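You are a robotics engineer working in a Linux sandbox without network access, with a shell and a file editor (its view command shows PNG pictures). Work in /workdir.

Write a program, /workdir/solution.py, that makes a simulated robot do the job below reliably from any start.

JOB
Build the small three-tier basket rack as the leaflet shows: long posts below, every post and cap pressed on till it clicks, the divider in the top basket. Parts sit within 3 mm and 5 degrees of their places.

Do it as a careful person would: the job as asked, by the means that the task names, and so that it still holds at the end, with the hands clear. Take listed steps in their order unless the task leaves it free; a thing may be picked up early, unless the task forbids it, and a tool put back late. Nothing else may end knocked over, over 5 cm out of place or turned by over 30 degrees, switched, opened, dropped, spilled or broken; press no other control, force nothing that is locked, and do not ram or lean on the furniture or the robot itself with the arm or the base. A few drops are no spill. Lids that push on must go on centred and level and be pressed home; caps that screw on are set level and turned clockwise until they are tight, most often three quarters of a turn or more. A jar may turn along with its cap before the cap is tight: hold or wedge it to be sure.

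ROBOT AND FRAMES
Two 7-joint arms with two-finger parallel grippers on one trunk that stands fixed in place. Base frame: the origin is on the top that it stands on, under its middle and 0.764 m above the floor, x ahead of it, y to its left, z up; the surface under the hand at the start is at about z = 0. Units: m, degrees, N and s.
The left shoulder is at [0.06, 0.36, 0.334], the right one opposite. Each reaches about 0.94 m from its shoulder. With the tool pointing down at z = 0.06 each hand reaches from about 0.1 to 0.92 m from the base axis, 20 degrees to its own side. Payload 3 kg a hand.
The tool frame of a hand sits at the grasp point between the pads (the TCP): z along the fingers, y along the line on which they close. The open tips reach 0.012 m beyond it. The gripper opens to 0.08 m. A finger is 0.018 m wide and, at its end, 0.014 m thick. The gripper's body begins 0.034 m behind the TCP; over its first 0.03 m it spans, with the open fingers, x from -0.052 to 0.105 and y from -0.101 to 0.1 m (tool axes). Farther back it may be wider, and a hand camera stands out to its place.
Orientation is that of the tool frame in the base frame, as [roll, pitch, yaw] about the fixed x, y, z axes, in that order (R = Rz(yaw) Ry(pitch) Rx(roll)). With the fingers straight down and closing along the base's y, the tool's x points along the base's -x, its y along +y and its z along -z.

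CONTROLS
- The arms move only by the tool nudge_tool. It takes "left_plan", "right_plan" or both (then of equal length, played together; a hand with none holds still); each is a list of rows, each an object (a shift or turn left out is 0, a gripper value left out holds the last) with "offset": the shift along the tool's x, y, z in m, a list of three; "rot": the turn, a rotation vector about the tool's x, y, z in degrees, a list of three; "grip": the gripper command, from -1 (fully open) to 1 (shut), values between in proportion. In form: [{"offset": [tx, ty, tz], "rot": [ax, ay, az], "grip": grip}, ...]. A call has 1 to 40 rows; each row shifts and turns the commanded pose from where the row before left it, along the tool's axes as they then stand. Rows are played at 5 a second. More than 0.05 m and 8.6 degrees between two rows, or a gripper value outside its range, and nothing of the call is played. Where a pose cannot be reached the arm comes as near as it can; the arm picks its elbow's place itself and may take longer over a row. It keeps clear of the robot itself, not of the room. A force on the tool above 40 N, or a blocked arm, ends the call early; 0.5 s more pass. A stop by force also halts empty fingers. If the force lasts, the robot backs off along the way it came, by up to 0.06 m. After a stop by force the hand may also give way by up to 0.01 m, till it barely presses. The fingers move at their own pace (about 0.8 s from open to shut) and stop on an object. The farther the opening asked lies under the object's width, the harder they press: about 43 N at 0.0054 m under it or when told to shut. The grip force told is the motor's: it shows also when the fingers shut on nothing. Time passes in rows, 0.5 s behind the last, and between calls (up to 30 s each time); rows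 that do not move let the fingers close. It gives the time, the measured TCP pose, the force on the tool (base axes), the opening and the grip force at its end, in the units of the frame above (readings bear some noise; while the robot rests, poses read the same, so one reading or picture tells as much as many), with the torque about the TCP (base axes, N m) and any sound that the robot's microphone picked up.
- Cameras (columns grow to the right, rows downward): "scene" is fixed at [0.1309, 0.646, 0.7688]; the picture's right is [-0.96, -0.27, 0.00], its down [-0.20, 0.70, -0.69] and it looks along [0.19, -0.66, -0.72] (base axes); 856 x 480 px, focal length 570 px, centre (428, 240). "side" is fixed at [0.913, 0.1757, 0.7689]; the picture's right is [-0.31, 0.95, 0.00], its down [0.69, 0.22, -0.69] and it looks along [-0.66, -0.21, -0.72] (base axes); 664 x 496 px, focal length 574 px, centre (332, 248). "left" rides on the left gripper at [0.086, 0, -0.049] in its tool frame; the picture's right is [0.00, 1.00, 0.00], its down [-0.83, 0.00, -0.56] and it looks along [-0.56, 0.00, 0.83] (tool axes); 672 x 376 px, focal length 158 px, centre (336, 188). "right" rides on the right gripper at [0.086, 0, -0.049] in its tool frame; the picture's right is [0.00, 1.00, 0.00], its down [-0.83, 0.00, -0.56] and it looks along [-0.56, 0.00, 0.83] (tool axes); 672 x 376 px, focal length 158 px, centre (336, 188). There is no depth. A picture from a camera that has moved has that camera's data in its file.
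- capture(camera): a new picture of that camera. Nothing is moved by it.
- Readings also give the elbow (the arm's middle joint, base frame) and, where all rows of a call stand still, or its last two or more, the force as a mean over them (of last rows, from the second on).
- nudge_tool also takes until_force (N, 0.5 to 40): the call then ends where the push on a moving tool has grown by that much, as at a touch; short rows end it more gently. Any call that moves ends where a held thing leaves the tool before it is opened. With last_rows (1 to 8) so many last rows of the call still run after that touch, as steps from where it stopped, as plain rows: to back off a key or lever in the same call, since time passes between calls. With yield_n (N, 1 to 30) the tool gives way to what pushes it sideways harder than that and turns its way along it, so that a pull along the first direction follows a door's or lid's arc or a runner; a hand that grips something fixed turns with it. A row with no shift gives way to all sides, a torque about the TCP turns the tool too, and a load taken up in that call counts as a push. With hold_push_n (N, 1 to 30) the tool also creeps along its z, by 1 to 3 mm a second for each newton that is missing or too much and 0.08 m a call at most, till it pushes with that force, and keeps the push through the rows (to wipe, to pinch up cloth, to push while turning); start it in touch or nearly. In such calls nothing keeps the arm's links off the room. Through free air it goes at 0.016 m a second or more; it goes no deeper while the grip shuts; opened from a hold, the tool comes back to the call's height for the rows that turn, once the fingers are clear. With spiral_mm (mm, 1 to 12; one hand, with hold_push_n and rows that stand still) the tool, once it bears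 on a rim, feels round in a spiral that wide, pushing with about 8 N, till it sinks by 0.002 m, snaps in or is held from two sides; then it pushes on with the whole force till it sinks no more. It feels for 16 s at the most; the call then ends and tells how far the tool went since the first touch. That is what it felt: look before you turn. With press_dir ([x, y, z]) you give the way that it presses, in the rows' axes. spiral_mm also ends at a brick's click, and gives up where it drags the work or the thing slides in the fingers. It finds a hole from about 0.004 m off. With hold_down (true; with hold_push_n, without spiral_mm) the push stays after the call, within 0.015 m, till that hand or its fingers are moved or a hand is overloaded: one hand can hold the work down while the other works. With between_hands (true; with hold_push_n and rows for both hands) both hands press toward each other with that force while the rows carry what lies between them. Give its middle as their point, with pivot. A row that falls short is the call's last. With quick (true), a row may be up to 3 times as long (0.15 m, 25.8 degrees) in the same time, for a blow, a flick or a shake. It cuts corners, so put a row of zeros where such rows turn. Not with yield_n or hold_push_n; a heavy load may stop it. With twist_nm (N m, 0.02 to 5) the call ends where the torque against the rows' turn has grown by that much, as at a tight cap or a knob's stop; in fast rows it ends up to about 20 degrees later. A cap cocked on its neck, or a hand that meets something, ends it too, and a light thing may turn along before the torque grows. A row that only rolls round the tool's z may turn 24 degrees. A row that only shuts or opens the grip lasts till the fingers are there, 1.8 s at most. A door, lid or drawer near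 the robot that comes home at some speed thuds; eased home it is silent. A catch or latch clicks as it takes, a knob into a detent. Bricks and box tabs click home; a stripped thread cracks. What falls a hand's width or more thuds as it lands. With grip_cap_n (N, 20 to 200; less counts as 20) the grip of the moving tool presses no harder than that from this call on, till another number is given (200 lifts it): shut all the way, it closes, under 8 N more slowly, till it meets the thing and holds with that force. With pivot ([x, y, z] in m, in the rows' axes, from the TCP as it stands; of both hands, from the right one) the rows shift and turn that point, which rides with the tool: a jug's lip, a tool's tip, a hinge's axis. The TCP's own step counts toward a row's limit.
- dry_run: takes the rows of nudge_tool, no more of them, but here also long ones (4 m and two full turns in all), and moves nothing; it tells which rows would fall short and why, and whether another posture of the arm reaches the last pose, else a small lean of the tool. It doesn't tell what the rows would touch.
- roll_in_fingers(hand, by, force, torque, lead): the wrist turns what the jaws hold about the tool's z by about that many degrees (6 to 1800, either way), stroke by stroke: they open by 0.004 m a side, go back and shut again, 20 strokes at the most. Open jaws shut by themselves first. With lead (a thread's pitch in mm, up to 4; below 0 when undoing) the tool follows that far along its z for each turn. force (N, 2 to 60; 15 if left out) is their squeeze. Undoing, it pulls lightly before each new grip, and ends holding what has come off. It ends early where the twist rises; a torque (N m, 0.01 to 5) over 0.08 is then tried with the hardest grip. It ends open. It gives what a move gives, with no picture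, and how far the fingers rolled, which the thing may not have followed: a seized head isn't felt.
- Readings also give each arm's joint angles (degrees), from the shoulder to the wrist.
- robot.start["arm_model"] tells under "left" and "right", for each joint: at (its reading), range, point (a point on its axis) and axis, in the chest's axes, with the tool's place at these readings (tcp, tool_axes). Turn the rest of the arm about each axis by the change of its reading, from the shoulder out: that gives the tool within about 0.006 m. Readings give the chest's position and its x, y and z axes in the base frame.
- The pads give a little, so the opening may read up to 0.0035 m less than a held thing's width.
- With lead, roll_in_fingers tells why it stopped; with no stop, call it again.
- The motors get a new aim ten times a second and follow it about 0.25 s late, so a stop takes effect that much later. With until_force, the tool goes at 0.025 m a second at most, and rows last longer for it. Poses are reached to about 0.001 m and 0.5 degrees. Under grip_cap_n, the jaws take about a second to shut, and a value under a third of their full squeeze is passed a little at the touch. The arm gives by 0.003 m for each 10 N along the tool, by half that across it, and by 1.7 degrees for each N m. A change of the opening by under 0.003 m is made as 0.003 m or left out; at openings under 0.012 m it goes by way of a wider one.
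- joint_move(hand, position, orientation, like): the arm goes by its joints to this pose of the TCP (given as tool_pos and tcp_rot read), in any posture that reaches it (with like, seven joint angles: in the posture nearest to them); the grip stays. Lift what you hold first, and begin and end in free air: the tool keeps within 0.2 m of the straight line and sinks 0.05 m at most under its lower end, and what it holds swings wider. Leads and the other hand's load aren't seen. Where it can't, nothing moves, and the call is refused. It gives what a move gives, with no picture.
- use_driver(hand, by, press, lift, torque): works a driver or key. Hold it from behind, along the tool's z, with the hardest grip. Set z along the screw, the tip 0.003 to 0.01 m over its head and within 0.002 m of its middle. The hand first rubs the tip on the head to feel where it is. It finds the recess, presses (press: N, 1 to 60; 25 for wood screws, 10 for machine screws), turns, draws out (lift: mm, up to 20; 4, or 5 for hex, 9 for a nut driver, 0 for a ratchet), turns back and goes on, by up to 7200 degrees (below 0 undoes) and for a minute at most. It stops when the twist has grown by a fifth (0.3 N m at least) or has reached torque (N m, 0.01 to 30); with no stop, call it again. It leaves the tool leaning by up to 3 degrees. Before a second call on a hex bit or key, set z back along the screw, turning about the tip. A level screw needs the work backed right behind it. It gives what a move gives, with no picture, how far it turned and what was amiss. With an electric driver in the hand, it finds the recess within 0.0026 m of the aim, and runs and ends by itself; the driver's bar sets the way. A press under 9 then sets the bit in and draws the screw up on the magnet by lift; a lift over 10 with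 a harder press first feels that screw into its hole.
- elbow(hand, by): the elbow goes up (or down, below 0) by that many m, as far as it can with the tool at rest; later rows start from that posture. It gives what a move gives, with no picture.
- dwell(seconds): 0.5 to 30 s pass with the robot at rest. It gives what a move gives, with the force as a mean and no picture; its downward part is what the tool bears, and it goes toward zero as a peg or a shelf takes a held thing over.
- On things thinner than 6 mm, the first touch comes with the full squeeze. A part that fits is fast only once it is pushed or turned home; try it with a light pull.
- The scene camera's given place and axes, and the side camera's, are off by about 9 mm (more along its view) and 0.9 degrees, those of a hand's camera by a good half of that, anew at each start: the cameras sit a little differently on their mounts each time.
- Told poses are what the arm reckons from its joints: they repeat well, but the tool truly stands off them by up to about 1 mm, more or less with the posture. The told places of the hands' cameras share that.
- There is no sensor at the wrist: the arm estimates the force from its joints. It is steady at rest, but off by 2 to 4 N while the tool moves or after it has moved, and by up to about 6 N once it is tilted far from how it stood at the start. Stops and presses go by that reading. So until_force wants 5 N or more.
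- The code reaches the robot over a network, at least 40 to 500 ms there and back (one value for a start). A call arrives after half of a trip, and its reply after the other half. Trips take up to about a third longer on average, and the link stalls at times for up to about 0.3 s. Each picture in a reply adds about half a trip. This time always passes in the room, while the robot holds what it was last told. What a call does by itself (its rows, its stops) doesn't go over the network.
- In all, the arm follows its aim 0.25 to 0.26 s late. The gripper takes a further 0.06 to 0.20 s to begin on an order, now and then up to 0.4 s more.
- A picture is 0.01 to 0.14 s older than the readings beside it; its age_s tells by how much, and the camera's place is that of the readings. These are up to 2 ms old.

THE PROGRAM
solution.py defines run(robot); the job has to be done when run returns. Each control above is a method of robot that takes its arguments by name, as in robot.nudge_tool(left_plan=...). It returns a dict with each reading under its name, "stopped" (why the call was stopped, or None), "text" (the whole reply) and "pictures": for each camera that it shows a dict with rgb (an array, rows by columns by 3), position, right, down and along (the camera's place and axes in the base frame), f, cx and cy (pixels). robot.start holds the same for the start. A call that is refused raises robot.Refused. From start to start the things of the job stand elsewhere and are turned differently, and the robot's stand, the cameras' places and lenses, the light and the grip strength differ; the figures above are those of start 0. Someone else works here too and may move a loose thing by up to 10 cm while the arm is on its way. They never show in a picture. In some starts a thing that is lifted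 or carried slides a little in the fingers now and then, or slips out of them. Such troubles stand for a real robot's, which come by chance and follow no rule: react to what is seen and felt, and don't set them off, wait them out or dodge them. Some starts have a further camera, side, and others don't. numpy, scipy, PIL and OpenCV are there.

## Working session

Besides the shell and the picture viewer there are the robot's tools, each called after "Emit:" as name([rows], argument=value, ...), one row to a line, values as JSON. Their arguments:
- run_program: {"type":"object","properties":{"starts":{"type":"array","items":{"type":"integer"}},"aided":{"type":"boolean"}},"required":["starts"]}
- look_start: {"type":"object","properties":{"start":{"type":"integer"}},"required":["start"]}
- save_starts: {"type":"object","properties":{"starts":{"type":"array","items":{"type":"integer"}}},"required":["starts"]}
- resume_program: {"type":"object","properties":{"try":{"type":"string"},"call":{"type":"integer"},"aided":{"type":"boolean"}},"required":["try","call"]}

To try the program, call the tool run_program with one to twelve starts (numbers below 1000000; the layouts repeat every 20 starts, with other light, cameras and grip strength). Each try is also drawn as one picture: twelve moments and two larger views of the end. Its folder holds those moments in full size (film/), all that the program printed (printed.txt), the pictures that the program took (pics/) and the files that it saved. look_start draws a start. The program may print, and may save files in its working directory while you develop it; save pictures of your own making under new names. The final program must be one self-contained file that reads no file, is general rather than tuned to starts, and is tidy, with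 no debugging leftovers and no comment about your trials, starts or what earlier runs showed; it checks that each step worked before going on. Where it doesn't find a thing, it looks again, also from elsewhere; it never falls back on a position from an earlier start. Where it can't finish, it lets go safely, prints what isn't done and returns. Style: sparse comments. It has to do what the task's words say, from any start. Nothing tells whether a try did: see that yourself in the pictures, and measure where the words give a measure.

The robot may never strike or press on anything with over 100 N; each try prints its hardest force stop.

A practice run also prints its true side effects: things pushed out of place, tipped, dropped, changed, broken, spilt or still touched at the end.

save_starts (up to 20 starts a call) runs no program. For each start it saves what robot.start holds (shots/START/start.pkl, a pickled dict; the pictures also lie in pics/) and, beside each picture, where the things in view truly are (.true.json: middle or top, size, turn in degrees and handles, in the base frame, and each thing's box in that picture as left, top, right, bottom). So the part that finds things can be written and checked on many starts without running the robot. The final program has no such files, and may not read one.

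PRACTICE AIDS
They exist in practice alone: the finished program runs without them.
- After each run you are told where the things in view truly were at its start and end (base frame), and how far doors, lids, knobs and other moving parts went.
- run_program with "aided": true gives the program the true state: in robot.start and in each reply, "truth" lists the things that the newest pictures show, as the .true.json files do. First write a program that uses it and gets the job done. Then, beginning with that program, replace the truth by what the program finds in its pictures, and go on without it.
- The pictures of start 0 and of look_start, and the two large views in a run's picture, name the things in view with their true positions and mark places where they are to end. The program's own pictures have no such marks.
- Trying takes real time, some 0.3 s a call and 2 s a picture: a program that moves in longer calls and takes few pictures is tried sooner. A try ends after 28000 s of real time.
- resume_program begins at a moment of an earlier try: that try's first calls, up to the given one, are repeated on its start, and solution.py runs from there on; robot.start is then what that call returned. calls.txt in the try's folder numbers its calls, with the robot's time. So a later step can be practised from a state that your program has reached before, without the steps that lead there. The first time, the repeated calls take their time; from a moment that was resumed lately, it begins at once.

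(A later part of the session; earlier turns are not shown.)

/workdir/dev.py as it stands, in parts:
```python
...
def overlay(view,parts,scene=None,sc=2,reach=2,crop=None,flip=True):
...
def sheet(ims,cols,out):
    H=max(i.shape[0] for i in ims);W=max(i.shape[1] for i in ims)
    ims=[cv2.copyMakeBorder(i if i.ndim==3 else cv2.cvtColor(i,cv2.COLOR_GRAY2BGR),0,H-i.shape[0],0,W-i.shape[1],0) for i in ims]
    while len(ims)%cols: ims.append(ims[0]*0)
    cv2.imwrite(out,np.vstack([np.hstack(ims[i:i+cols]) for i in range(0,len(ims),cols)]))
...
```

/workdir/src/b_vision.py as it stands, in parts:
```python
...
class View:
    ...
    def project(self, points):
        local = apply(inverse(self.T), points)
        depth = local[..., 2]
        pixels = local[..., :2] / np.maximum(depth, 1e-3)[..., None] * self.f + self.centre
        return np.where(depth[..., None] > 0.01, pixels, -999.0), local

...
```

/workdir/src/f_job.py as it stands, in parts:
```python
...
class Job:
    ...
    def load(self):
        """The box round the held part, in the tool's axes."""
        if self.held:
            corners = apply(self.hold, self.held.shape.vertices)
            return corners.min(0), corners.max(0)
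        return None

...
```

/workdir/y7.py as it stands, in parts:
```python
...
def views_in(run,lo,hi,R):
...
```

```bash
cd /workdir; python3 - <<'EOF'
from y7 import *
import collections
# where white parts truly lay off the board in any aided run
for d in sorted(glob.glob('runs/018*')+glob.glob('runs/022*')):
    run=d[5:]
    try: R=load(run)
    except Exception as e: continue
    seen={}
    for r in R:
        for t in r.get('truth') or []:
            if t['name'] in NAMES and (t['foot_top_z'][0]<0.005 or (t.get('tilt',0)>8)):
                seen.setdefault((t['name'],tuple(np.round(np.array(t['centre'])*100).astype(int)),round(t.get('tilt',0)/10)),(r['n'],t['foot_top_z'][0]))
    print(run,[(k[0].split()[-1],*map(int,k[1]),k[2]*10,v[0]) for k,v in seen.items() if v[1]<0.005 or 'basket' in k[0]])
EOF
```

```text
018_start14 [('divider', 46, -6, 3, 90, 200)]
018_start3 [('divider', 32, 2, 6, 30, 194), ('basket', 43, -14, 5, 10, 315)]
018_start5 [('divider', 31, 1, 5, 170, 183)]
018_start6 [('basket', 31, 1, 7, 70, 161), ('basket', 25, 2, 7, 70, 176), ('basket', 25, 3, 7, 70, 189), ('basket', 25, 3, 8, 80, 313), ('basket', 40, -10, 5, 20, 313)]
022_start0 []
022_start1 [('cap', 16, 16, 1, 90, 312)]
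022_start10 []
022_start11 []
022_start2 []
022_start3 [('basket', 55, 30, 6, 50, 295)]
022_start4 []
022_start5 []
022_start6 []
022_start7 []
022_start8 [('cap', 45, 4, 2, 130, 154), ('basket', 32, 1, 5, 20, 402)]
022_start9 []
```

```bash
cd /workdir; python3 - <<'EOF'
from y7 import *
run='022_start1'; R=load(run); r=[r for r in R if r['n']==312][0]
t=[t for t in r['truth'] if t['name']=='post cap' and t['centre'][0]<0.17][0]; print(t)
V=views_in(run,268,326,R); ims=[]
c=np.array(t['centre'])
for v in V:
    px=v.project(np.array([[c]]))[0][0,0]
    if 10<px[0]<660 and 10<px[1]<360 and v.free[int(px[1]),int(px[0])]>0.5:
        ims.append(overlay(v,[],[],sc=5,crop=(c,30)))
        x,y=int(px[0]+.5),int(px[1]+.5); print(v.n,v.rgb[y,x],v.warm[y,x].round(2),v.red[y,x].round(2),'cloth',[(v.warm[y+a,x+b].round(2),v.red[y+a,x+b].round(2)) for a,b in ((10,0),(0,10),(-10,0))],v.camera.wood)
sheet(ims,4,'v/y8.png')
EOF
```

```text
{'name': 'post cap', 'centre': [0.158, 0.164, 0.009], 'size': [0.019, 0.019, 0.022], 'yaw': 90.0, 'tilt': 90, 'foot_top_z': [-0.004, 0.023]}
268 [90. 77. 63.] 0.31 0.14 cloth [(np.float32(0.7), np.float32(0.74)), (np.float32(0.22), np.float32(0.13)), (np.float32(0.17), np.float32(0.06))] [0.6849013566970825, 0.2604031562805176]
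315 [149. 144. 129.] 0.14 0.04 cloth [(np.float32(0.2), np.float32(0.12)), (np.float32(0.67), np.float32(0.7)), (np.float32(0.25), np.float32(0.13))] [0.7088658213615417, 0.2732032239437103]
318 [190. 183. 169.] 0.11 0.04 cloth [(np.float32(0.71), np.float32(0.71)), (np.float32(0.27), np.float32(0.16)), (np.float32(0.66), np.float32(0.23))] [0.7088658213615417, 0.2732032239437103]
```

View /workdir/v/y8.png

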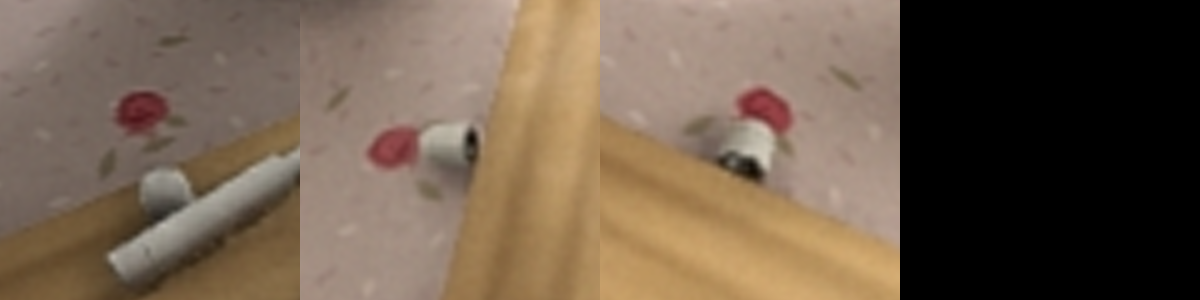

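```bash
cd /workdir; for s in 41 47 57 45 49; do echo "== $s"; python3 lg.py 021 $s | grep -A3 "TROUBLE" | cut -c1-260 | head -14; grep "  parts" runs/021_start$s/log.txt | tail -1 | cut -c1-500; done; cat z2a.txt | tr -d '\0' | tail -11
```

```text
== 41
#480 TROUBLE in mount: the left arm falls short *thud [#486 stopped in row 13 (left hand): the held thing left the tool; the commanded pose is now the] upd missing [] 
#565 take short post L c3.1 s s s s s *snap ok 
#633 take short post L c3.0 s s *snap ok 
#674 take basket R c4.6 s s s  adopt basket apart 0.8 [-0.2 -0.2 -0.1 -0.4  0.2] ok 
--
#890 TROUBLE in mount: left arm: stopped in row 6 (left hand): the held thing left the tool; the commanded pose is now the measured one upd missing []
end ['  #1066 t1529 ']
  parts [('divider', [446, -115, 37], 0), ('cap', [476, 15, 19], 90)] missing []
== 47
#127 TROUBLE in put_down: left arm: stopped in row 6 (left hand): the held thing left the tool; the commanded pose is now the measured one upd missing [] 
#201 take cap L c1.7 put_down s 
#231 take cap L c5.2 put_down s 
#252 take long post R c2.2 s s ok 
--
#441 TROUBLE in mount: the long post does not go on s s s 
#461 TROUBLE in mount: the right arm falls short s s s put_down s 
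#509 take long post R c4.1 s s ok 
#538 press_pair *snap *snap 
#564 press_pair *snap *snap 
  parts [('basket', [408, -305, 32], 0), ('basket', [404, 184, 32], 0), ('divider', [446, -120, 36], 0), ('long post', [255, 103, 60], 0), ('short post', [257, -226, 50], 0), ('long post', [254, 153, 60], 0), ('cap', [434, 25, 21], 0), ('short post', [258, -277, 50], 0), ('cap', [480, 40, 21], 0), ('long post', [254, 203, 60], 0), ('short post', [258, -327, 50], 0), ('cap', [451, -147, 21], 0), ('long post', [253, 253, 60], 0), ('short post', [258, -377, 50], 0), ('cap', [419, 12, 18], 90)] miss
== 57
#293 TROUBLE in mount: the right hand met something s[2.5, -0.3, 0.5, 0.4, 2.1, 0.1] s s s s s s s s s s s s ok 
#385 press_pair *snap *snap 
#412 press_pair *snap *snap 
#446 take basket R c3.0 s[0.2, -0.0, 3.3, -0.8, 3.1, -0.2] s s  adopt basket apart 1.1 [0.4 0.4 0.2 0.1 0.4] ok 
--
#513 TROUBLE in put_down: left arm: stopped in row 4 (left hand): the held thing left the tool; the commanded pose is now the measured one upd missing [] 
#598 take cap R c2.7 put_down s 
#621 take cap R c3.4 put_down s 
#640 take cap L c5.6 put_down s 
--
#779 TROUBLE in mount: the rack is no longer where it was s[0.8, 0.8, -6.5, -0.4, 1.0, -0.0] s[2.4, -0.2, -3.6, -0.3, 2.6, -0.0] s[2.3, -0.6, 0.7, 0.2, 2.3, -0.1] s s *thud ok 
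#817 take short post L c2.0 s s *snap ok 
#850 press_pair 
#857 TROUBLE in press_pair: the short post is not under the fingers upd missing [] 
  parts [('basket', [403, -316, 32], 0), ('cap', [438, 160, 20], 0), ('cap', [479, 140, 20], 0), ('cap', [398, 181, 21], 0), ('cap', [465, 27, 19], 90), ('divider', [455, -131, 36], 0)] missing []
== 45
#151 TROUBLE in take: the fingers met something at the cap 
#164 take long post R c2.1 s s ok 
#190 take long post R c2.2 s s ok 
#217 take long post R c2.7 s s ok 
--
#585 TROUBLE in mount: the basket is not in the fingers upd missing ['basket'] upd missing ['basket'] upd missing ['basket'] upd missing ['basket'] upd missing ['basket'] 
Traceback (most recent call last): 
RuntimeError: development time limit
  parts [('divider', [455, -40, 39], 0), ('cap', [442, 263, 21], 0), ('cap', [481, 240, 21], 0), ('cap', [311, 236, 21], 0), ('cap', [442, -67, 22], 0)] missing ['basket']
== 49
#106 TROUBLE in take: the cap is no longer where it was 
#118 take long post R c2.2 s s ok 
#150 take long post R c2.2 s s ok 
#175 take long post R c2.8 s s ok 
--
#560 TROUBLE in mount: the left hand met something s[4.5, -0.0, -2.5, 0.1, 2.9, 0.1] s[-3.0, -0.1, 1.4, -0.1, -2.8, -0.0] s s 
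#584 TROUBLE in mount: the left hand met something s[5.1, 0.2, -2.6, 0.1, 3.6, 0.0] s[-3.3, -0.3, 2.0, -0.1, -3.0, -0.0] s put_down s 
#634 take short post R c2.9 s s s *snap ok 
#690 take basket R c3.8 s s s  adopt basket apart 1.2 [-0.4 -0.1 -0.5 -0.2 -0.2] ok 
#729 take cap R c3.8 s s *snap ok 
  parts [('basket', [410, 265, 32], 0), ('basket', [422, -246, 32], 0), ('long post', [260, 185, 60], 0), ('divider', [450, -41, 35], 0), ('short post', [260, -146, 50], 0), ('short post', [260, -196, 50], 0), ('long post', [260, 235, 60], 0), ('cap', [449, 103, 20], 0), ('cap', [300, 179, 20], 0), ('cap', [439, -80, 20], 0), ('cap', [333, -107, 20], 0), ('short post', [260, -246, 50], 0), ('long post', [260, 285, 60], 0), ('short post', [260, -296, 50], 0), ('long post', [260, 336, 60], 0)] mis
short post 9 [224. -78.  17.] True shift-rack[ 8. 44.]r1.5p0 layl7.1p30 stand0r1.5p45 (36s)
short post 9 [225. 171.  17.] True shift-rack[ 10. -59.]r1.2p0 mount105r8.2p15 (26s)
short post 8 [ 304. -308.   17.] True stand0l2.1p-25 (3s)
short post 8 [ 209. -204.   17.] True layl8.0p0 stand0r1.9p45 (7s)
short post 9 [265. -91.  17.] True layl8.5p-25 stand0r1.7p45 (7s)
short post 9 [281. 137.  17.] True shift-rack[-46. -39.]l1.8p0 stand0l1.0p45 (17s)
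short post 6 [167. -98.  17.] True mount-75r9.5p15 (6s)
short post 0.95
long post 1 [202.  83.  17.] True shift-rack[  5. -30.]r0.0p0 layr7.7p0 stand0r3.1p-25 (41s)
long post 4 [227. 206.  17.] False (10s)
long post 1 [259. -85.  17.] True shift-rack[-23.  19.]r0.0p-0 mount90l10.4p0 (20s)
```

```bash
cd /workdir && ls && wc -l src/*.py && cat tail.py && cat inj.py inj2.py cfg.py mk.sh; ps aux | grep python | head
```

```text
__pycache__
base.py
c1.py
cfg.py
dev.py
e1.py
e2.py
e3.py
e4.py
ed.py
exp.py
fa.py
fb.py
geo.py
inj.py
inj2.py
k0.npy
lg.py
mk.sh
mont.py
p1.py
p2.py
p3.py
p_edit1.py
p_edit2.py
p_edit3.py
p_edit4.py
p_edit5.py
pics
q1.py
q2.py
q3.py
q4.py
res.py
runs
sh.sh
sh_.py
shots
sl.py
snaps.py
snaps2.py
solution.py
src
src_bak_ctx5
src_bak_ctx6
src_bak_ctx7
start0
state.txt
summ.py
sv.py
t1.py
t2.py
t3.py
t4.py
t4b.py
t5.py
t6.py
t7.py
t8.py
tail.py
u1.py
u10.py
u11.py
u12.py
u13.py
u14.py
u15.py
u16.py
u2.py
u3.py
u4.py
u5.py
u6.py
u7.py
u8.py
u9.py
v
w1.py
w2.py
w3.py
wr.py
x0.npy
x1.py
x2.py
x3.py
x4.py
x5.py
x6.py
x7.py
x8.py
y1.py
y2.py
y3.py
y4.py
y5.py
y6.py
y7.py
z1.py
z2.py
z2a.txt
z2b.txt
z3.py
z4.py
z5.py
z6.py
z7.py
z8.py
   217 src/a_model.py
   239 src/b_vision.py
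   278 src/c_find.py
   225 src/d_arm.py
   464 src/e_plan.py
   565 src/f_job.py
  1988 total

# ---- development logging (not part of the final program)
import pickle, traceback, time as _time
np.set_printoptions(precision=2, suppress=True, linewidth=200)
_log = []; _views = []; _S = {'n': 0, 'job': None}
def log(*a):
    with open('log.txt', 'a') as f: print(*a, file=f)
def _mm(v): return np.round(np.asarray(v) * 1000, 1)
def _d(A, B):
    d = difference(A, B); return np.r_[d[:3] * 1000, np.degrees(d[3:])].round(1)
_call = Link.call
def call(self, control, **k):
    r = _call(self, control, **k); _S['n'] += 1
    if r['time'] > _S.get('limit', 2000): raise RuntimeError('development time limit')
    h = k.get('hand') or ('left' if 'left_plan' in k else 'right' if 'right_plan' in k or not (_S['job'] and getattr(_S['job'], 'arm', None)) else _S['job'].arm.name)
    odd = [l for l in r['text'].splitlines() if ':' not in l or not (l.startswith(('left_', 'right_', 'chest', 'time', 'truth', 'things')))]
    odd = [l for l in odd if 'joints allow' not in l]
    log(f"  #{_S['n']} t{r['time']:.0f} {h[0]}{len(k.get(h + '_plan', [])) or control} {_mm(r[h + '_tool_pos'])} F{np.round(r[h + '_ft_force'], 1)} w{r[h + '_gripper_width'] * 1000:.1f}",
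        f"u{k['until_force']}" if 'until_force' in k else '', np.round(r[h + '_joint angles']).astype(int) if (len(k.get(h + '_plan', [])) > 8 or control != 'nudge_tool') and 'until_force' not in k else '', ' | '.join(odd)[:200])
    return r
Link.call = call
_look = Arm.look
def look(self):
    b = self.bias.copy(); rob = self.link.robot; cap = rob.capture; got = []
    class P:
        def capture(s, **k): got.append(cap(**k)); return got[0]
    self.link.robot = P()
    try: v = _look(self)
    finally: self.link.robot = rob
    _S['n'] += 1; v.n = _S['n']; v.hand = self.name; v.truth = got[0].get('truth'); v.opening = self.opening; _S['view'] = v
    log(f"  #{_S['n']} look {self.name} bias{_mm(self.bias)}")
    return v
Arm.look = look
def _snap(tag):
    j = _S['job']; v = _S.get('view')
    if v is None or j.world.board is None: return
    rec = dict(tag=tag, n=v.n, hand=v.hand, opening=v.opening, seat=v.camera.seat.copy(), wood=v.camera.wood, truth=v.truth, told=v.told,
               parts=[(p.kind, p.T.copy(), 'rack' if p in j.world.rack else 'held' if p is j.held else 'loose') for p in j.world.parts],
               extra=[{k: x for k, x in vars(p).items() if k not in ('kind', 'T', 'shape', 'sightings')} for p in j.world.parts],
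               arms=[dict({k: x for k, x in vars(a).items() if k not in ('link', 'camera')}, camera=dict(vars(a.camera))) for a in j.world.arms], arm=j.arm and j.arm.name,
               board=dict(vars(j.world.board)), to_do=[(k, list(T)) for k, T in j.world.to_do], hold=j.hold, calls=_S['n'], holders=j.world.holders)
    with open('snaps.pkl', 'ab') as f: pickle.dump(rec, f)
def restore(robot, rec):
    j = Job.__new__(Job); j.link = Link(robot); arms = []; _S['job'] = j; _S['n'] = rec['calls']
    j.link.call('dwell', seconds=0.5)
    for d in rec['arms']:
        a = Arm.__new__(Arm); vars(a).update(d); a.link = j.link; a.camera = Camera(); vars(a.camera).update(d['camera']); arms.append(a)
        if a.aim is None: a.aim = a.T
    w = j.world = World(arms); w.board = Board.__new__(Board); vars(w.board).update(rec['board']); w.to_do = rec['to_do']; w.holders = rec['holders']
    j.held = j.helper = j.trying = None; j.tours = 2; j.side_moves = Counter(); j.errand = False; j.grasped = j.hold = rec['hold']; j.arm = {a.name: a for a in arms}.get(rec['arm'])
    for (k, T, where), extra in zip(rec['parts'], rec['extra']):
        p = Part(k, T); vars(p).update(extra); (w.rack if where == 'rack' else w.loose).append(p)
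        if where == 'held': j.held = p
    return j
def _wrap(name, after=None):
    f = getattr(Job, name)
    def g(self, *a, **k):
        _S['job'] = self; t = _time.process_time()
        info = ''
        if a and isinstance(a[0], Move):
            m = a[0]; T = m.part.T @ m.grasp.T
            info = f'{m.part.kind} {_mm(m.part.middle)} {m.arm.name} cost {m.cost:.1f} yaw {np.degrees(np.arctan2(-T[0, 1], T[1, 1])):.0f} pitch {np.degrees(np.arcsin(T[2, 0])):.0f} lean {lean(m.part.T):.0f} open {m.grasp.opening * 1000:.0f}' + (f' spot {_mm(m.spot[:3, 3])} lean {lean(m.spot):.0f}' if m.spot is not None else '')
        if name != 'sight': log(f'{name} {info}')
        hold = self.hold
        try: r = f(self, *a, **k)
        except Trouble as e:
            log(f'TROUBLE in {name}: {e}'); _snap(name + ' trouble'); raise
        if after: after(self, hold, r)
        _snap(name)
        return r
    setattr(Job, name, g)
_jlook = Job.look
def jlook(j):
    hold = j.hold; v = _jlook(j)
    if j.held: log(f'  sight hold change {_d(j.hold, hold)}'); _snap('sight')
    return v
Job.look = jlook
_track = Job.track_rack
def track(j, views, *a, **k):
    r = _track(j, views, *a, **k); T = j.world.rack[0].T
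    log(f'  rack {_mm(T[:3, 3])} {heading(T):.1f} lean {lean(T):.1f} share {r:.2f} views {len(views)}'); return r
Job.track_rack = track
def _mounted(j, *_):
    p = j.world.rack[-1]; log('  mounted', p.kind, 'clicked', p.clicked, f'rack {_mm(j.world.rack[0].T[:3, 3])} {heading(j.world.rack[0].T):.1f}')
_adopt = Job.adopt
def adopt(j, part):
    kind, slots = j.world.to_do[0]
    if kind == part.kind and slots and np.linalg.norm((part.middle - j.world.rack[0].middle)[:2]) < 0.115: log('  note adopt', kind, 'apart', min(round(1000 * apart(kind, j.world.rack[0].T @ T, part.T), 1) for T in slots), _d(part.T, j.world.rack[0].T @ slots[0])[:5])
    return _adopt(j, part)
Job.adopt = adopt
def _lies(j, *_):
    log('  note lies', [(p.kind, _mm(p.middle).round().astype(int).tolist(), round(lean(p.T))) for p in j.world.loose if p.sightings or lean(p.T) > 5])
def _listed(j, *_):
    log('  parts', [(p.kind, _mm(p.middle).round().astype(int).tolist(), round(lean(p.T))) for p in j.world.loose], 'missing', j.world.missing())
for _n, _a in (('first_survey', None), ('update', None), ('find', _listed), ('take', None), ('put_down', None), ('mount', _mounted), ('let_go', None), ('back_off', None), ('press_pair', None), ('drag', None), ('check_lie', _lies), ('recheck', None)):
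    if hasattr(Job, _n): _wrap(_n, _a)
_run = run
def run(robot):
    try: experiment(restore(robot, pickle.loads(STATE))) if 'STATE' in globals() else _run(robot)
    except Exception:
        log(traceback.format_exc()); print(traceback.format_exc()[-600:])
    print('cpu', round(_time.process_time()), 'calls', _S['n'])

# ---- development only: let the held part go somewhere on its way
_rng = np.random.default_rng(); _D = {'rows': None}
_call1 = Link.call
def _dropping(self, control, **k):
    j = _S['job']
    key = j and j.arm and f'{j.arm.name}_plan'
    if control != 'nudge_tool' or not j or not j.held or _D['rows'] is None or key not in k or 'until_force' in k or not j.gripped():
        return _call1(self, control, **k)
    rows = k[key]
    if len(rows) <= _D['rows']:
        _D['rows'] -= len(rows); return _call1(self, control, **k)
    n = _D['rows']; _D['rows'] = None
    rows = [dict(r) for r in rows[:n + 3]]; rows[n]['grip'] = float(1 - (GRIPPED[j.held.kind] + 0.012) / 0.04)
    log(f'  note INJECT {j.held.kind}')
    _call1(self, control, **{key: rows})
    self.reply = dict(_call1(self, control, **{key: [{'grip': 1.0}]}), stopped='the held thing left the tool')
    return self.reply
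Link.call = _dropping

# ---- development only: which carries are dropped, and the truth beside the estimates
_N = {'long post': 'long post', 'short post': 'short post', 'post cap': 'cap', 'small basket': 'basket', 'basket divider': 'divider', 'small footed basket': 'footed basket'}
_T = {'last': [], 'count': Counter(), 'dragged': 0}
_look2 = Arm.look
def _look3(self):
    v = _look2(self)
    if v.truth: _T['last'] = v.truth
    return v
Arm.look = _look3
def _true(j, part):
    c = [t for t in _T['last'] if _N.get(t['name']) == part.kind]
    if not c: return ''
    t = min(c, key=lambda t: np.linalg.norm(np.array(t['centre']) - part.middle))
    return f"est {_mm(part.middle)} axis {part.T[:3, 2].round(2)} true {_mm(t['centre'])} " + str({k: v for k, v in t.items() if k not in ('name', 'centre', 'box', 'size', 'foot_top_z', 'handles')})[:150]
_take2 = Job.take
def _take3(j, move):
    stray = move.part.fallen
    _take2(j, move)
    if stray: log('  note gripped', round(j.arm.opening * 1000, 1), 'as', _d(j.hold, np.eye(4)))
    else:
        key = (move.part.kind, move.spot is not None); _T['count'][key] += 1
        if _T['count'][key] in DROPS.get(key, ()): _D['rows'] = int(_rng.integers(1, 16))
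Job.take = _take3
_app = Job.approach
def _app2(j, move):
    try: return _app(j, move)
    finally:
        if move.part.fallen: log('  truth', _true(j, move.part))
Job.approach = _app2
_lie = Job.check_lie
def _lie2(j, part, u):
    try: return _lie(j, part, u)
    finally:
        if u: log('  truth', _true(j, part))
Job.check_lie = _lie2
_choose = Job.choose
def _choose2(j):
    w = j.world; t = _time.process_time()
    if STOP(j): raise RuntimeError('development stop')
    for p in w.loose:
        if p.fallen and _T['dragged'] < FORCE_DRAGS and not getattr(p, 'dragged', 0):
            p.dragged = 1; room = w.room(p); s = w.slides
            w.slides = lambda r, q: [x for x in s(r, q) if np.linalg.norm(x) > 0.03]
            m = w.dragging_move(room, p, grasps(p, True)); del w.slides
            if m: _T['dragged'] += 1; return m
    m = _choose(j); log(f'  planned in {_time.process_time() - t:.0f} s'); return m
Job.choose = _choose2
DROPS = {('cap', True): (1,), ('long post', False): (1, 3)}
FORCE_DRAGS = 2
STOP = lambda j: len(j.world.to_do) < 6
_S['limit'] = 950
#!/bin/sh
cd /workdir; cat src/*.py tail.py $@ > solution.py; python3 -m py_compile solution.py && echo built
agent    10071  0.0  0.0   7696  3236 ?        S    22:51   0:00 timeout 300 python3 z2.py 5 12 long_post
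agent    10241  0.0  0.0   4320  2636 ?        S    22:53   0:00 grep python
```

```bash
cd /workdir && cat src/f_job.py
```

```text
GRIPPED = {'long post': 0.0148, 'short post': 0.0148, 'cap': 0.0177, 'basket': 0.003, 'footed basket': 0.003,
           'divider': 0.003}
ENTRY = {'long post': PEG, 'short post': SPIGOT - BOSS, 'cap': SPIGOT - BOSS, 'basket': SPIGOT, 'divider': 0.030}
SEARCH = [(0, 0), (0, 0), (1.2, 0), (-1.2, 0), (0, 1.0), (0, -1.0), (2.4, 0), (-2.4, 0)]
SEATED = {'long post': 0.005, 'short post': 0.005, 'cap': 0.005, 'basket': 0.0025, 'divider': 0.003}
ATTEMPTS, SIDE_MOVES = 10, 12


class Job:
    def __init__(self, robot):
        self.link = Link(robot)
        self.world = World([Arm(self.link, 'left'), Arm(self.link, 'right')])
        self.arm = self.helper = self.held = self.hold = self.grasped = self.spot = self.trying = None
        self.tours, self.side_moves, self.errand = 0, Counter(), False

    # Getting about

    def park(self, arm):
        rest = pose((0.40, 0.62 * arm.side, 0.5), pointing(30 * arm.side))
        way = self.route(arm, rest, arm.opening) if self.world.board else None
        arm.move(way[0] if way else raised(arm.aim, max(0.36 - arm.aim[2, 3], 0.001)))
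        for goal in way[1:-2] if way else ():
            arm.cross(goal)
        arm.cross(rest)
        # With the shoulder square, the other hand can come closest to it.
        arm.take_posture(arm.solve([rest], arm.joints + arm.joints[0] * np.array([-1, 0, 1, 0, 0, 0, 0]))[0][0])

    def use(self, arm):
        """Makes this the working arm, with the other one out of the way."""
        for other in (self.helper, self.arm):
            if other not in (arm, None):
                self.park(other)
        self.arm, self.helper = arm, None

    def load(self):
        """The box round the held part, in the tool's axes."""
        if self.held:
            corners = apply(self.hold, self.held.shape.vertices)
            return corners.min(0), corners.max(0)
        return None

    def route(self, arm, goal, opening):
        """Up, across and down to the goal, by the lowest way that has room; None if there is none."""
        start, load = arm.aim, self.load() if arm is self.arm else None
        room = self.world.room(self.held, more=[a.skin(a.T) for a in (self.arm, self.helper) if a not in (arm, None)])
        under = np.vstack([box(*b) for b in HAND + finger_boxes(opening) + [load] if b])
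        step = difference(goal, start)
        if np.linalg.norm(step[:2]) < 0.012 and np.linalg.norm(step[3:]) < 0.15:
            return [goal]
        lowest = self.world.clearance() - min((under @ T[2, :3]).min() for T in (start, goal))
        middle = (start[:3, 3] + goal[:3, 3]) / 2
        # Near the arms' columns there may be no room to turn, so ways round by the open middle are tried too.
        detours = [[]] + [[pose((x, y, 0), T[:3, :3])] for x, y in ((0.38, middle[1]), (0.38, 0)) for T in (goal, start)]
        levels = np.arange(min(max(min(start[2, 3], goal[2, 3]), lowest), 0.55), 0.56, 0.025)

        def lifted(T):
            poses = [raised(T, max(z - T[2, 3], 0)) for z in levels]
            highest = np.flatnonzero(arm.solve(poses)[3] > 6).max(initial=0)
            return [poses[min(i, highest)] for i in range(len(poses))]

        for stops in (list(stops) for detour in detours for stops in zip(*map(lifted, (start, *detour, goal)))):
            path = [T for A, B in zip(stops, stops[1:]) for T in arm.between(A, B)]
            if np.isfinite(room.strain(arm, path[:-1] or path, opening, load, 0.012)).all():
                return stops + [goal]
        return None

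    def follow(self, way, opening=None):
        arm = self.arm
        for i, goal in enumerate(way):
            if 0 < i == len(way) - 1 and self.world.missing() and goal[2, 3] < arm.aim[2, 3] - 0.01:
                if not arm.descend(goal[2, 3]):
                    raise Trouble('the hand met something on its way down')
            elif len(way) == 1 or np.linalg.norm(difference(goal, arm.aim)) > 0.002:
                (arm.cross if 0 < i < len(way) - 1 else arm.move)(goal, opening=opening)

    def travel(self, goal, opening=None):
        way = self.route(self.arm, goal, self.arm.opening if opening is None else opening)
        if way is None:
            raise Trouble(f'no free way for the {self.arm.name} arm')
        self.follow(way, opening)

    # Looking

    def look(self):
        """A picture of the scene. What is in the hand is measured in it first, and then left out."""
        view, part = self.arm.look(), self.held
        if part:
            self.check_grip()
            part.T = view.tool @ self.grasped
            fit_held(view, part, self.world.parts)
            self.hold = inverse(view.tool) @ part.T
            view.free *= view.uncovered(part.hulls, 4)
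        return view

    def look_from(self, poses):
        """A picture from the first of the poses that has room; none if none has."""
        opening = self.arm.opening if self.held else 0.08
        strains = self.world.room(self.held).strain(self.arm, poses, opening, self.load(), 0.015)
        for goal, strain in zip(poses, strains):
            way = self.route(self.arm, goal, opening) if strain < 4 and goal[2, 3] > self.world.clearance() else None
            if way:
                self.follow(way, None if self.held else opening)
                return [self.look()]
        return []

    def look_down(self, spot, yaw, pitch=0):
        return self.look_from([pose((*spot[:2], z + 0.08 * bool(self.held)), pointing(yaw, pitch))
                               for z in (0.18, 0.22, 0.27, 0.32, 0.37)])

    def tour(self, arm):
        """Pictures of the board's middle and of the end that is far from this arm; each tour sees it anew."""
        self.use(arm)
        variant = (0, 1, -1)[self.tours // 2 % 3]
        self.tours += 1
        far, middle, near = apply(self.world.board.T, [(0.03 + 0.04 * variant, (0.03 * variant - 0.22) * arm.side, 0),
                                                       (0.02 + 0.04 * variant, 0, 0), (-0.03, 0, 0)])
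        yaws = (np.array([30, -90, -210]) + 30 * variant) * arm.side
        stops = [(far, yaw) for yaw in yaws] + [(middle, yaw) for yaw in yaws[::-1]] + [(middle, 0, 30), (near, 0, -15)]
        return [view for stop in stops for view in self.look_down(*stop)]

    def first_survey(self):
        """Finds the board and the baskets, and calibrates both hand cameras on them."""
        world, views = self.world, []
        for arm in world.arms:
            self.park(arm)
        self.use(world.arms[0])
        for y in (0.2, 0.0, -0.2):
            self.arm.cross(pose((0.38, y, 0.38), pointing(0, 25)), opening=0.08)
            views.append(self.arm.look())
        learn_wood(self.arm.camera, views)
        world.board = Board(views)
        for arm in world.arms:
            seen = self.tour(arm)
            learn_wood(arm.camera, seen)
            views += seen
        spots = [T for T in basket_spots(views, 0.057) if world.board.margin(T[:3, 3]) > -0.03]
        if len(spots) < 3:
            raise Trouble('not all baskets are in sight')
        baskets, cameras = [Part('basket', T) for T in spots[:3]], [arm.camera for arm in world.arms]
        fit([Body([b], (10, 10, 4, 0.5, 0.5, 5)) for b in baskets], views, baskets, (12, 12, 8, 8, 5, 5, 3, 2), cameras)
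        baskets.sort(key=lambda b: -b.T[2, 3])
        baskets = [standing(kind, b.T) for kind, b in zip(('footed basket', 'basket', 'basket'), baskets)]
        fit([resting(b) for b in baskets], views, baskets, (3, 2, 2), cameras)
        if min(share(baskets, [v for v in views if v.camera is c], baskets) for c in cameras) < 0.55:
            raise Trouble('the hand cameras do not agree about the baskets')
        for view in views:
            view.grade()
        world.board = Board(views)
        world.board.find_leaflet(views, unhidden(views, baskets))
        world.rack, world.loose = baskets[:1], baskets[1:]
        world.loose += find_standing(views, world.board, world.parts, world.missing())
        world.note_holders()
        self.find(views)

    def track_rack(self, views, reaches=(5, 3, 2, 2), tilt=0.25):
        """Measures the rack's place; tells how well it shows there."""
        rack = self.world.rack
        level = standing('footed basket', rack[0].T).T @ inverse(rack[0].T)
        for part in rack:
            part.T = level @ part.T
        fit([Body(rack, (4, 4, 0.5 + tilt, tilt, tilt, 2))], views, self.world.parts, reaches)
        return share(rack, views, self.world.parts)

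    def refind_rack(self, views):
        """Measures the rack, and looks whether it has been moved if it shows badly; False if it is nowhere."""
        world, rack = self.world, self.world.rack
        top = max((p for p in rack if p.shape.pink), key=lambda p: p.T[2, 3])
        best = self.track_rack(views), [p.T for p in rack]
        shape, was = [inverse(top.T) @ p.T for p in rack], rack[0].T
        for spot, spin in product(basket_spots(views, top.T[2, 3]) if best[0] < 0.6 else (), spins('basket')):
            if not any(p.covers(spot[:3, 3]) for p in world.loose if p is not self.held):
                for part, T in zip(rack, shape):
                    part.T = spot @ spin @ T
                sure, moved = self.track_rack(views, reaches=(8, 5, 3, 2)), difference(rack[0].T, was)
                sure -= 0.3 * np.linalg.norm(moved[:2]) + 0.01 * abs(moved[5])
                if sure > max(best[0], 0.4):
                    best = sure, [p.T for p in rack]
        for part, T in zip(rack, best[1]):
            part.T = T
        return best[0] > 0.35

    def update(self, views):
        """Measures the known parts anew and forgets those that are gone; False if the rack does not show."""
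        world = self.world
        for part in [p for p in world.loose if p is not self.held]:
            close, part.cleared_at = nearest(views, part.middle, 8), None
            fit([resting(part)], close, world.parts, (4, 2, 2))
            if absent([part], close, world.parts, 0.4):
                world.loose.remove(part)
        if not self.refind_rack(views):
            return False
        for part in [p for p in world.rack if p.kind == world.to_do[0][0] and p.kind in ROUND and not p.clicked]:
            if absent([part], nearest(views, part.middle, 8), world.parts):
                world.detach(part)
        return True

    def find(self, views):
        """Finds the missing parts, and counts to the rack any that sits in an open place."""
        world, known = self.world, len(self.world.loose)
        world.loose += find_standing(views, world.board, world.parts, world.missing())
        world.loose += find_fallen(views, world.board, world.parts, world.missing())
        for part in world.loose[known:]:
            self.sight(part, views)
            self.adopt(part)

    def sight(self, part, views):
        """Settles how a part lies, from these pictures and the earlier ones of it."""
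        part.sightings = nearest(part.sightings + views, part.middle, 6)
        if part.kind == 'cap':
            right_way_up(part, part.sightings, self.world.parts)
        bed(part, part.sightings, self.world.parts)

    def adopt(self, part):
        kind, slots = self.world.to_do[0]
        for place in [T @ spin for T in slots for spin in spins(kind)] if part.kind == kind else ():
            if apart(kind, self.world.rack[0].T @ place, part.T) < SEATED[kind]:
                self.world.attach(part, place)
                return True
        return False

    def look_round(self):
        """Pictures from three sides of the spot under the hand."""
        board = self.world.board.T
        here = apply(board, np.clip(apply(inverse(board), self.arm.T[:3, 3]), (-0.03, -0.25, 0), (0.05, 0.25, 0)))
        return [view for yaw in (30, -90, -210) for view in self.look_down(here, yaw * self.arm.side)]

    def survey(self, unsure=None):
        """Looks round from where the hand is, and all over if something is missing."""
        world = self.world
        if not world.rack:
            return self.first_survey()
        views = self.look_round()
        if unsure:
            world.loose.remove(unsure)
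        rack_shows = self.update(views)
        if rack_shows and world.missing():
            self.find(views)
        if (not rack_shows or world.missing()) and not self.held:
            views += [view for arm in sorted(world.arms, key=lambda a: a is not self.arm) for view in self.tour(arm)]
            self.update(views)
            self.find(views)
            if not self.update(views):
                raise Trouble('the rack is not to be found')

    # Taking and setting

    def approach(self, move):
        """Brings the fingers over a part and measures it from there; returns the tool's goal."""
        arm, part, world = move.arm, move.part, self.world
        self.use(arm)
        for _ in range(3):
            goal, was = part.T @ move.grasp.T, part.T
            self.trying = goal
            self.travel(raised(goal, part.span[1] + 0.026 - goal[2, 3]), move.grasp.opening)
            view = arm.look()
            fit([resting(*world.group(part))], [view], world.parts, (6, 4, 2, 2))
            if absent(world.group(part), [view], world.parts):
                raise Trouble(f'the {part.kind} is no longer where it was')
            if part.kind == 'cap' and (part.fallen or part.sightings):
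                self.recheck(part, view)
            if apart(part.kind, part.T, was) < 0.005:
                break
        arm.take_posture(arm.solve([arm.T])[0][0])
        return part.T @ move.grasp.T

    def recheck(self, cap, view):
        """Makes sure from close by that a cap has its foot where it seemed to."""
        twin = Part('cap', cap.T)
        right_way_up(twin, [view] + cap.sightings[:3], [p for p in self.world.parts if p is not cap])
        if twin.T[:3, 2] @ cap.T[:3, 2] < 0.8:
            cap.T, self.trying = twin.T, None
            self.sight(cap, [view])
            raise Trouble('the cap lies otherwise than it seemed')

    def seize(self, move):
        """Shuts the fingers on a part; returns its pose in the tool's axes."""
        arm, part, goal = move.arm, move.part, self.approach(move)
        arm.settle(raised(goal, arm.T[2, 3] - goal[2, 3] - 0.008), 0.0008)
        if not arm.descend(goal[2, 3] + arm.aim[2, 3] - arm.T[2, 3]):
            raise Trouble(f'the fingers met something at the {part.kind}')
        arm.settle(goal, 0.0008)
        arm.grip(0)
        excess = arm.opening - GRIPPED[part.kind]
        if not -min(0.003, GRIPPED[part.kind] / 2) < excess < (0.01 if self.errand and part.fallen else 0.002):
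            arm.grip(move.grasp.opening)
            raise Trouble(f'the fingers did not shut on the {part.kind} as they should')
        return centred(part.kind, inverse(arm.T) @ part.T, move.grasp.T)

    def take(self, move):
        part, fallen = move.part, move.part.fallen
        self.hold = self.grasped = self.seize(move)
        self.held, self.spot, part.sightings = part, move.spot if self.errand else part.T, []
        move.arm.rise(0.03)
        self.check_grip()
        if fallen:
            self.look()

    def gripped(self):
        return self.arm.opening > GRIPPED[self.held.kind] / 2

    def check_grip(self):
        if not self.gripped():
            raise Trouble(f'the {self.held.kind} has left the fingers')

    def shift(self, move):
        """Slides a basket, with all that is built onto it, along the board."""
        arm, basket, by = move.arm, move.part, (move.spot - move.part.T)[:3, 3]
        self.seize(move)
        start = arm.T
        try:
            arm.line(shifted(raised(arm.aim, 0.001), by), step=0.005, until_force=14)
            arm.ease()
        finally:
            for part in self.world.group(basket):
                part.T = shifted(part.T, (arm.T - start)[:3, 3] * (1, 1, 0))
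            arm.grip(move.grasp.opening)
        arm.rise(0.05)
        self.survey()

    def roll(self, move):
        """Rolls a part a little way under the shut fingertips."""
        arm, part, by = move.arm, move.part, (move.spot - move.part.T)[:3, 3]
        arm.settle(raised(self.approach(move), 0.005), 0.001)
        if not arm.sink(0.01, 5, step=0.001):
            arm.line(shifted(arm.aim, by), step=0.003, until_force=12)
        arm.rise(0.035)
        self.survey(unsure=part)

    def let_go(self):
        arm, part = self.arm, self.held
        part.T = arm.T @ self.hold
        arm.ease()
        arm.grip(max(OPENING[part.kind], arm.opening + 0.009))
        self.held = None
        arm.rise(part.span[1] + 0.035 - arm.T[2, 3])

    def put_down(self, spot=None):
        """Puts the held part on the board: at that pose, or wherever there is room, or where it was meant to go."""
        arm, part, world = self.arm, self.held, self.world
        if spot is None:
            spot = world.free_spot(arm, part, inverse(self.hold))[1]
        if spot is None:
            spot = self.spot
        self.trying = spot @ inverse(self.hold)
        self.travel(raised(self.trying, 0.025))
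        self.look()
        goal, steady = spot @ inverse(self.hold), lean(spot) < 1 and self.hold[2, 2] < -0.8
        arm.move(raised(goal, 0.02))
        if arm.descend(goal[2, 3] + 0.004):
            arm.sink(0.012, 5, step=0.001)
        self.let_go()
        part.T = settled(part, spot).T
        if not steady:
            return self.survey(unsure=part)
        views = [arm.look()]
        fit([resting(part)], views, world.parts, (6, 4, 2, 2))
        if absent([part], views, world.parts):
            raise Trouble(f'the {part.kind} does not rest where it was left')

    def hover(self, place, height):
        """Brings the held part that high over its place, with an eye on the rack; tells how well the rack shows."""
        arm, world, hold = self.arm, self.world, self.hold
        bulky = self.held.kind == 'basket'

        def tool(height):
            return raised(world.rack[0].T @ place, height) @ inverse(self.hold)

        def check(views):
            clear = self.track_rack(views)
            if absent(world.rack, views, world.parts, 0.42):
                raise Trouble('the rack is no longer where it was')
            if np.linalg.norm(difference(self.hold, hold)[3:]) > 0.1:
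                raise Trouble(f'the {self.held.kind} has swung in the fingers')
            return clear

        if bulky:
            across = (world.rack[0].T[:3, 3] - tool(0)[:3, 3]) * (1, 1, 0)
            check(self.look_from([shifted(tool(height + h), across * k) for k in (1.3, 0.9) for h in (0.045, 0.075)]))
            self.travel(tool(height + 0.03))
            if not arm.descend(tool(height)[2, 3]):
                raise Trouble('the basket met something over the rack')
            self.look()
            return 0.0
        self.travel(tool(height))
        return check([self.look()])

    def start_on(self, place):
        """Lowers the held part till it has begun to go onto its place on the rack."""
        arm, part, rack = self.arm, self.held, self.world.rack
        entry = ENTRY[part.kind]
        self.trying = rack[0].T @ place @ inverse(self.hold)
        over = max(p.span[1] for p in rack) + 0.012 - (rack[0].T @ place)[2, 3]
        if 'post' in part.kind and over > 0.05:
            self.hover(place, over)
        for offset in SEARCH:
            clear = self.hover(place, entry + 0.016)
            goal = shifted(rack[0].T @ place @ inverse(self.hold), upright(arm.T)[:3, :2] @ offset * 1e-3)
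            arm.settle(raised(goal, entry + 0.010), 0.001)
            arm.settle(raised(goal, entry + 0.0035), 0.0004)
            free, hold = arm.push, self.hold
            if arm.sink(0.008, 6, step=0.0006) and arm.push < free + 4:
                # On a miss the rack may tip instead of pushing back, so a picture has to confirm it.
                view = self.look()
                steady = not clear or self.track_rack([view], tilt=3) > 0.7 * clear
                off = difference(part.T, rack[0].T @ place)
                if steady and np.linalg.norm(off[:2]) < 0.003 and off[2] < entry - 0.002 and np.linalg.norm(off[3:5]) < 0.05:
                    self.hold = hold
                    return
            self.check_grip()
            arm.rise(0.02, step=0.004)
        raise Trouble(f'the {part.kind} does not go on')

    def mount(self):
        """Brings the held part to one of its open places and pushes it home."""
        arm, part, world = self.arm, self.held, self.world
        kind, slots = world.to_do[0]
        targets = [world.rack[0].T @ T for T in slots]
        cost, k, spin = world.put(world.room(part), arm, kind, targets, inverse(self.hold), spare=-0.001)
        if not np.isfinite(cost):
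            raise Trouble(f'there is no room to set the {kind} as it is held')
        clicks, place = self.link.clicks, slots[k] @ spin
        self.start_on(place)
        for _ in range(3):
            left = difference(arm.T @ self.hold, world.rack[0].T @ place)[2]
            if left < SEATED[kind] or arm.push > 12 or arm.sink(left + 0.001, 5, step=0.0015):
                break
        # The bare footed basket would tip under a push on one corner; its posts are pressed in pairs.
        if kind in ('short post', 'cap') and self.link.clicks == clicks and self.hold[2, 2] < -0.6:
            if not arm.press(30, 0.004) and arm.push < 6:
                raise Trouble(f'the {kind} meets nothing to go onto')
        part.clicked = self.link.clicks > clicks
        self.let_go()
        if kind in ROUND:
            world.attach(part, place)
            views = [arm.look()]
            self.track_rack(views)
            if not part.clicked and absent([part], views, world.parts):
                raise Trouble(f'the {kind} does not stay on')
            return
        views = self.look_round()
        self.track_rack(views)
        part.T = max((part.T, world.rack[0].T @ place), key=lambda T: self.bears_out(part, T, views))
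        if self.bears_out(part, part.T, views) < 0.3 or not self.adopt(part):
            world.loose.remove(part)
            raise Trouble(f'the {kind} does not sit in its place')

    def bears_out(self, part, T, views):
        """Fits the part, starting from that pose, and tells how well it shows."""
        part.T = T
        fit([adrift(part)], views, self.world.parts, (4, 2, 2))
        return share([part], views, self.world.parts)

    def press_pair(self, part):
        """Presses a post or cap home while the other hand holds down the opposite corner."""
        world = self.world
        opposite = max((p for p in world.rack if p.kind == part.kind), key=lambda p: np.linalg.norm(p.middle - part.middle))
        touches = world.touch_both([part, opposite])
        if not touches:
            raise Trouble(f'the hands cannot both get at the {part.kind}s')
        for arm, _, goal in sorted(touches, key=lambda t: t[0] is not self.arm):
            if arm is not self.arm:
                self.arm, self.helper = arm, self.arm
            self.trying = goal
            self.travel(raised(goal, 0.02), 0.0)
        for arm, one, goal in touches:
            arm.settle(raised(goal, 0.004), 0.001)
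            if arm.sink(0.008, 5, step=0.001) and arm.push < 3:
                raise Trouble(f'the {one.kind} is not under the fingers')
        for arm, one, _ in touches:
            if not one.clicked:
                one.clicked = arm.press(35, 0.004)
                one.presses += not one.clicked and arm.push > 30
                arm.ease()
                if one.presses > 1:
                    print(f'A {one.kind} goes no deeper under a firm push, though no click was heard.')
                    one.clicked = True
        for arm, _, _ in touches:
            arm.rise(0.025)
        self.track_rack([self.look()])
        if not (part.clicked and opposite.clicked):
            raise Trouble(f'a {part.kind} did not click')

    def step(self):
        world = self.world
        kind, slots = world.to_do[0]
        if not slots:
            unclicked = [p for p in world.rack if p.kind in ROUND and not p.clicked]
            return self.press_pair(unclicked[0]) if unclicked else world.to_do.pop(0)
        if not self.held:
            move = self.choose()
            self.errand = move.spot is not None
            self.side_moves[len(world.rack)] += self.errand
            if self.errand and move.part.shape.pink:
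                return self.shift(move)
            if not move.grasp.opening:
                return self.roll(move)
            fallen = move.part.fallen
            self.take(move)
            if self.errand:
                return self.put_down(None if fallen else move.spot)
        self.mount()

    def choose(self):
        """The next move: strays are seen to and caps cleared away before the rack grows round them."""
        world, (kind, slots) = self.world, self.world.to_do[0]
        aside = self.side_moves[len(world.rack)] < SIDE_MOVES
        strays = world.strays()
        wanted = [p for p in world.loose if p.kind == kind and p not in strays]
        last_resort = world.rescuing_move if kind in ROUND else world.shifting_move
        move = (aside and next(filter(None, map(world.rescuing_move, strays)), None)
                or aside and len(slots) == len(CORNERS) and world.clearing_move()
                or world.mounting_move(wanted, self.arm)
                or aside and next(filter(None, map(last_resort, wanted)), None))
        if not move:
            raise Trouble(f'no {kind} is within reach')
        return move

    def back_off(self):
        if self.held and not self.gripped():
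            self.world.loose.remove(self.held)
            self.held = None
        for arm in filter(None, (self.arm, self.helper)):
            arm.aim = arm.T
            arm.rise(np.clip(0.3 - arm.T[2, 3], 0.02, 0.04))
        if self.arm:
            self.use(self.arm)

    def recover(self, regrip):
        self.back_off()
        self.survey()
        part = self.held
        if part and part.kind != 'divider' and (regrip or self.errand):
            self.put_down()
            self.survey()

    def build(self):
        world, setbacks = self.world, Counter()
        while world.to_do and setbacks[len(world.rack)] < ATTEMPTS:
            try:
                self.recover(regrip=setbacks[len(world.rack)] % 2 == 0)
                while world.to_do:
                    self.step()
            except (Trouble, self.link.robot.Refused) as trouble:
                print(f'Looking again: {trouble}.')
                setbacks[len(world.rack)] += 1
                if self.trying is not None:
                    world.shunned.append(self.trying)
                self.trying = None

    def finish(self):
        """Puts down what is still held, takes the hands away and tells what is left undone."""
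        for action in (self.back_off, lambda: self.held and self.put_down(), lambda: self.use(None)):
            try:
                action()
            except (Trouble, self.link.robot.Refused) as trouble:
                print(f'While clearing up: {trouble}.')
        left = [f'{kind} ({len(slots) or "not pressed home"})' for kind, slots in self.world.to_do]
        print('Not done: ' + ', '.join(left) + '.' if left else 'The rack is built.')


def run(robot):
    job = Job(robot)
    job.build()
    job.finish()
```

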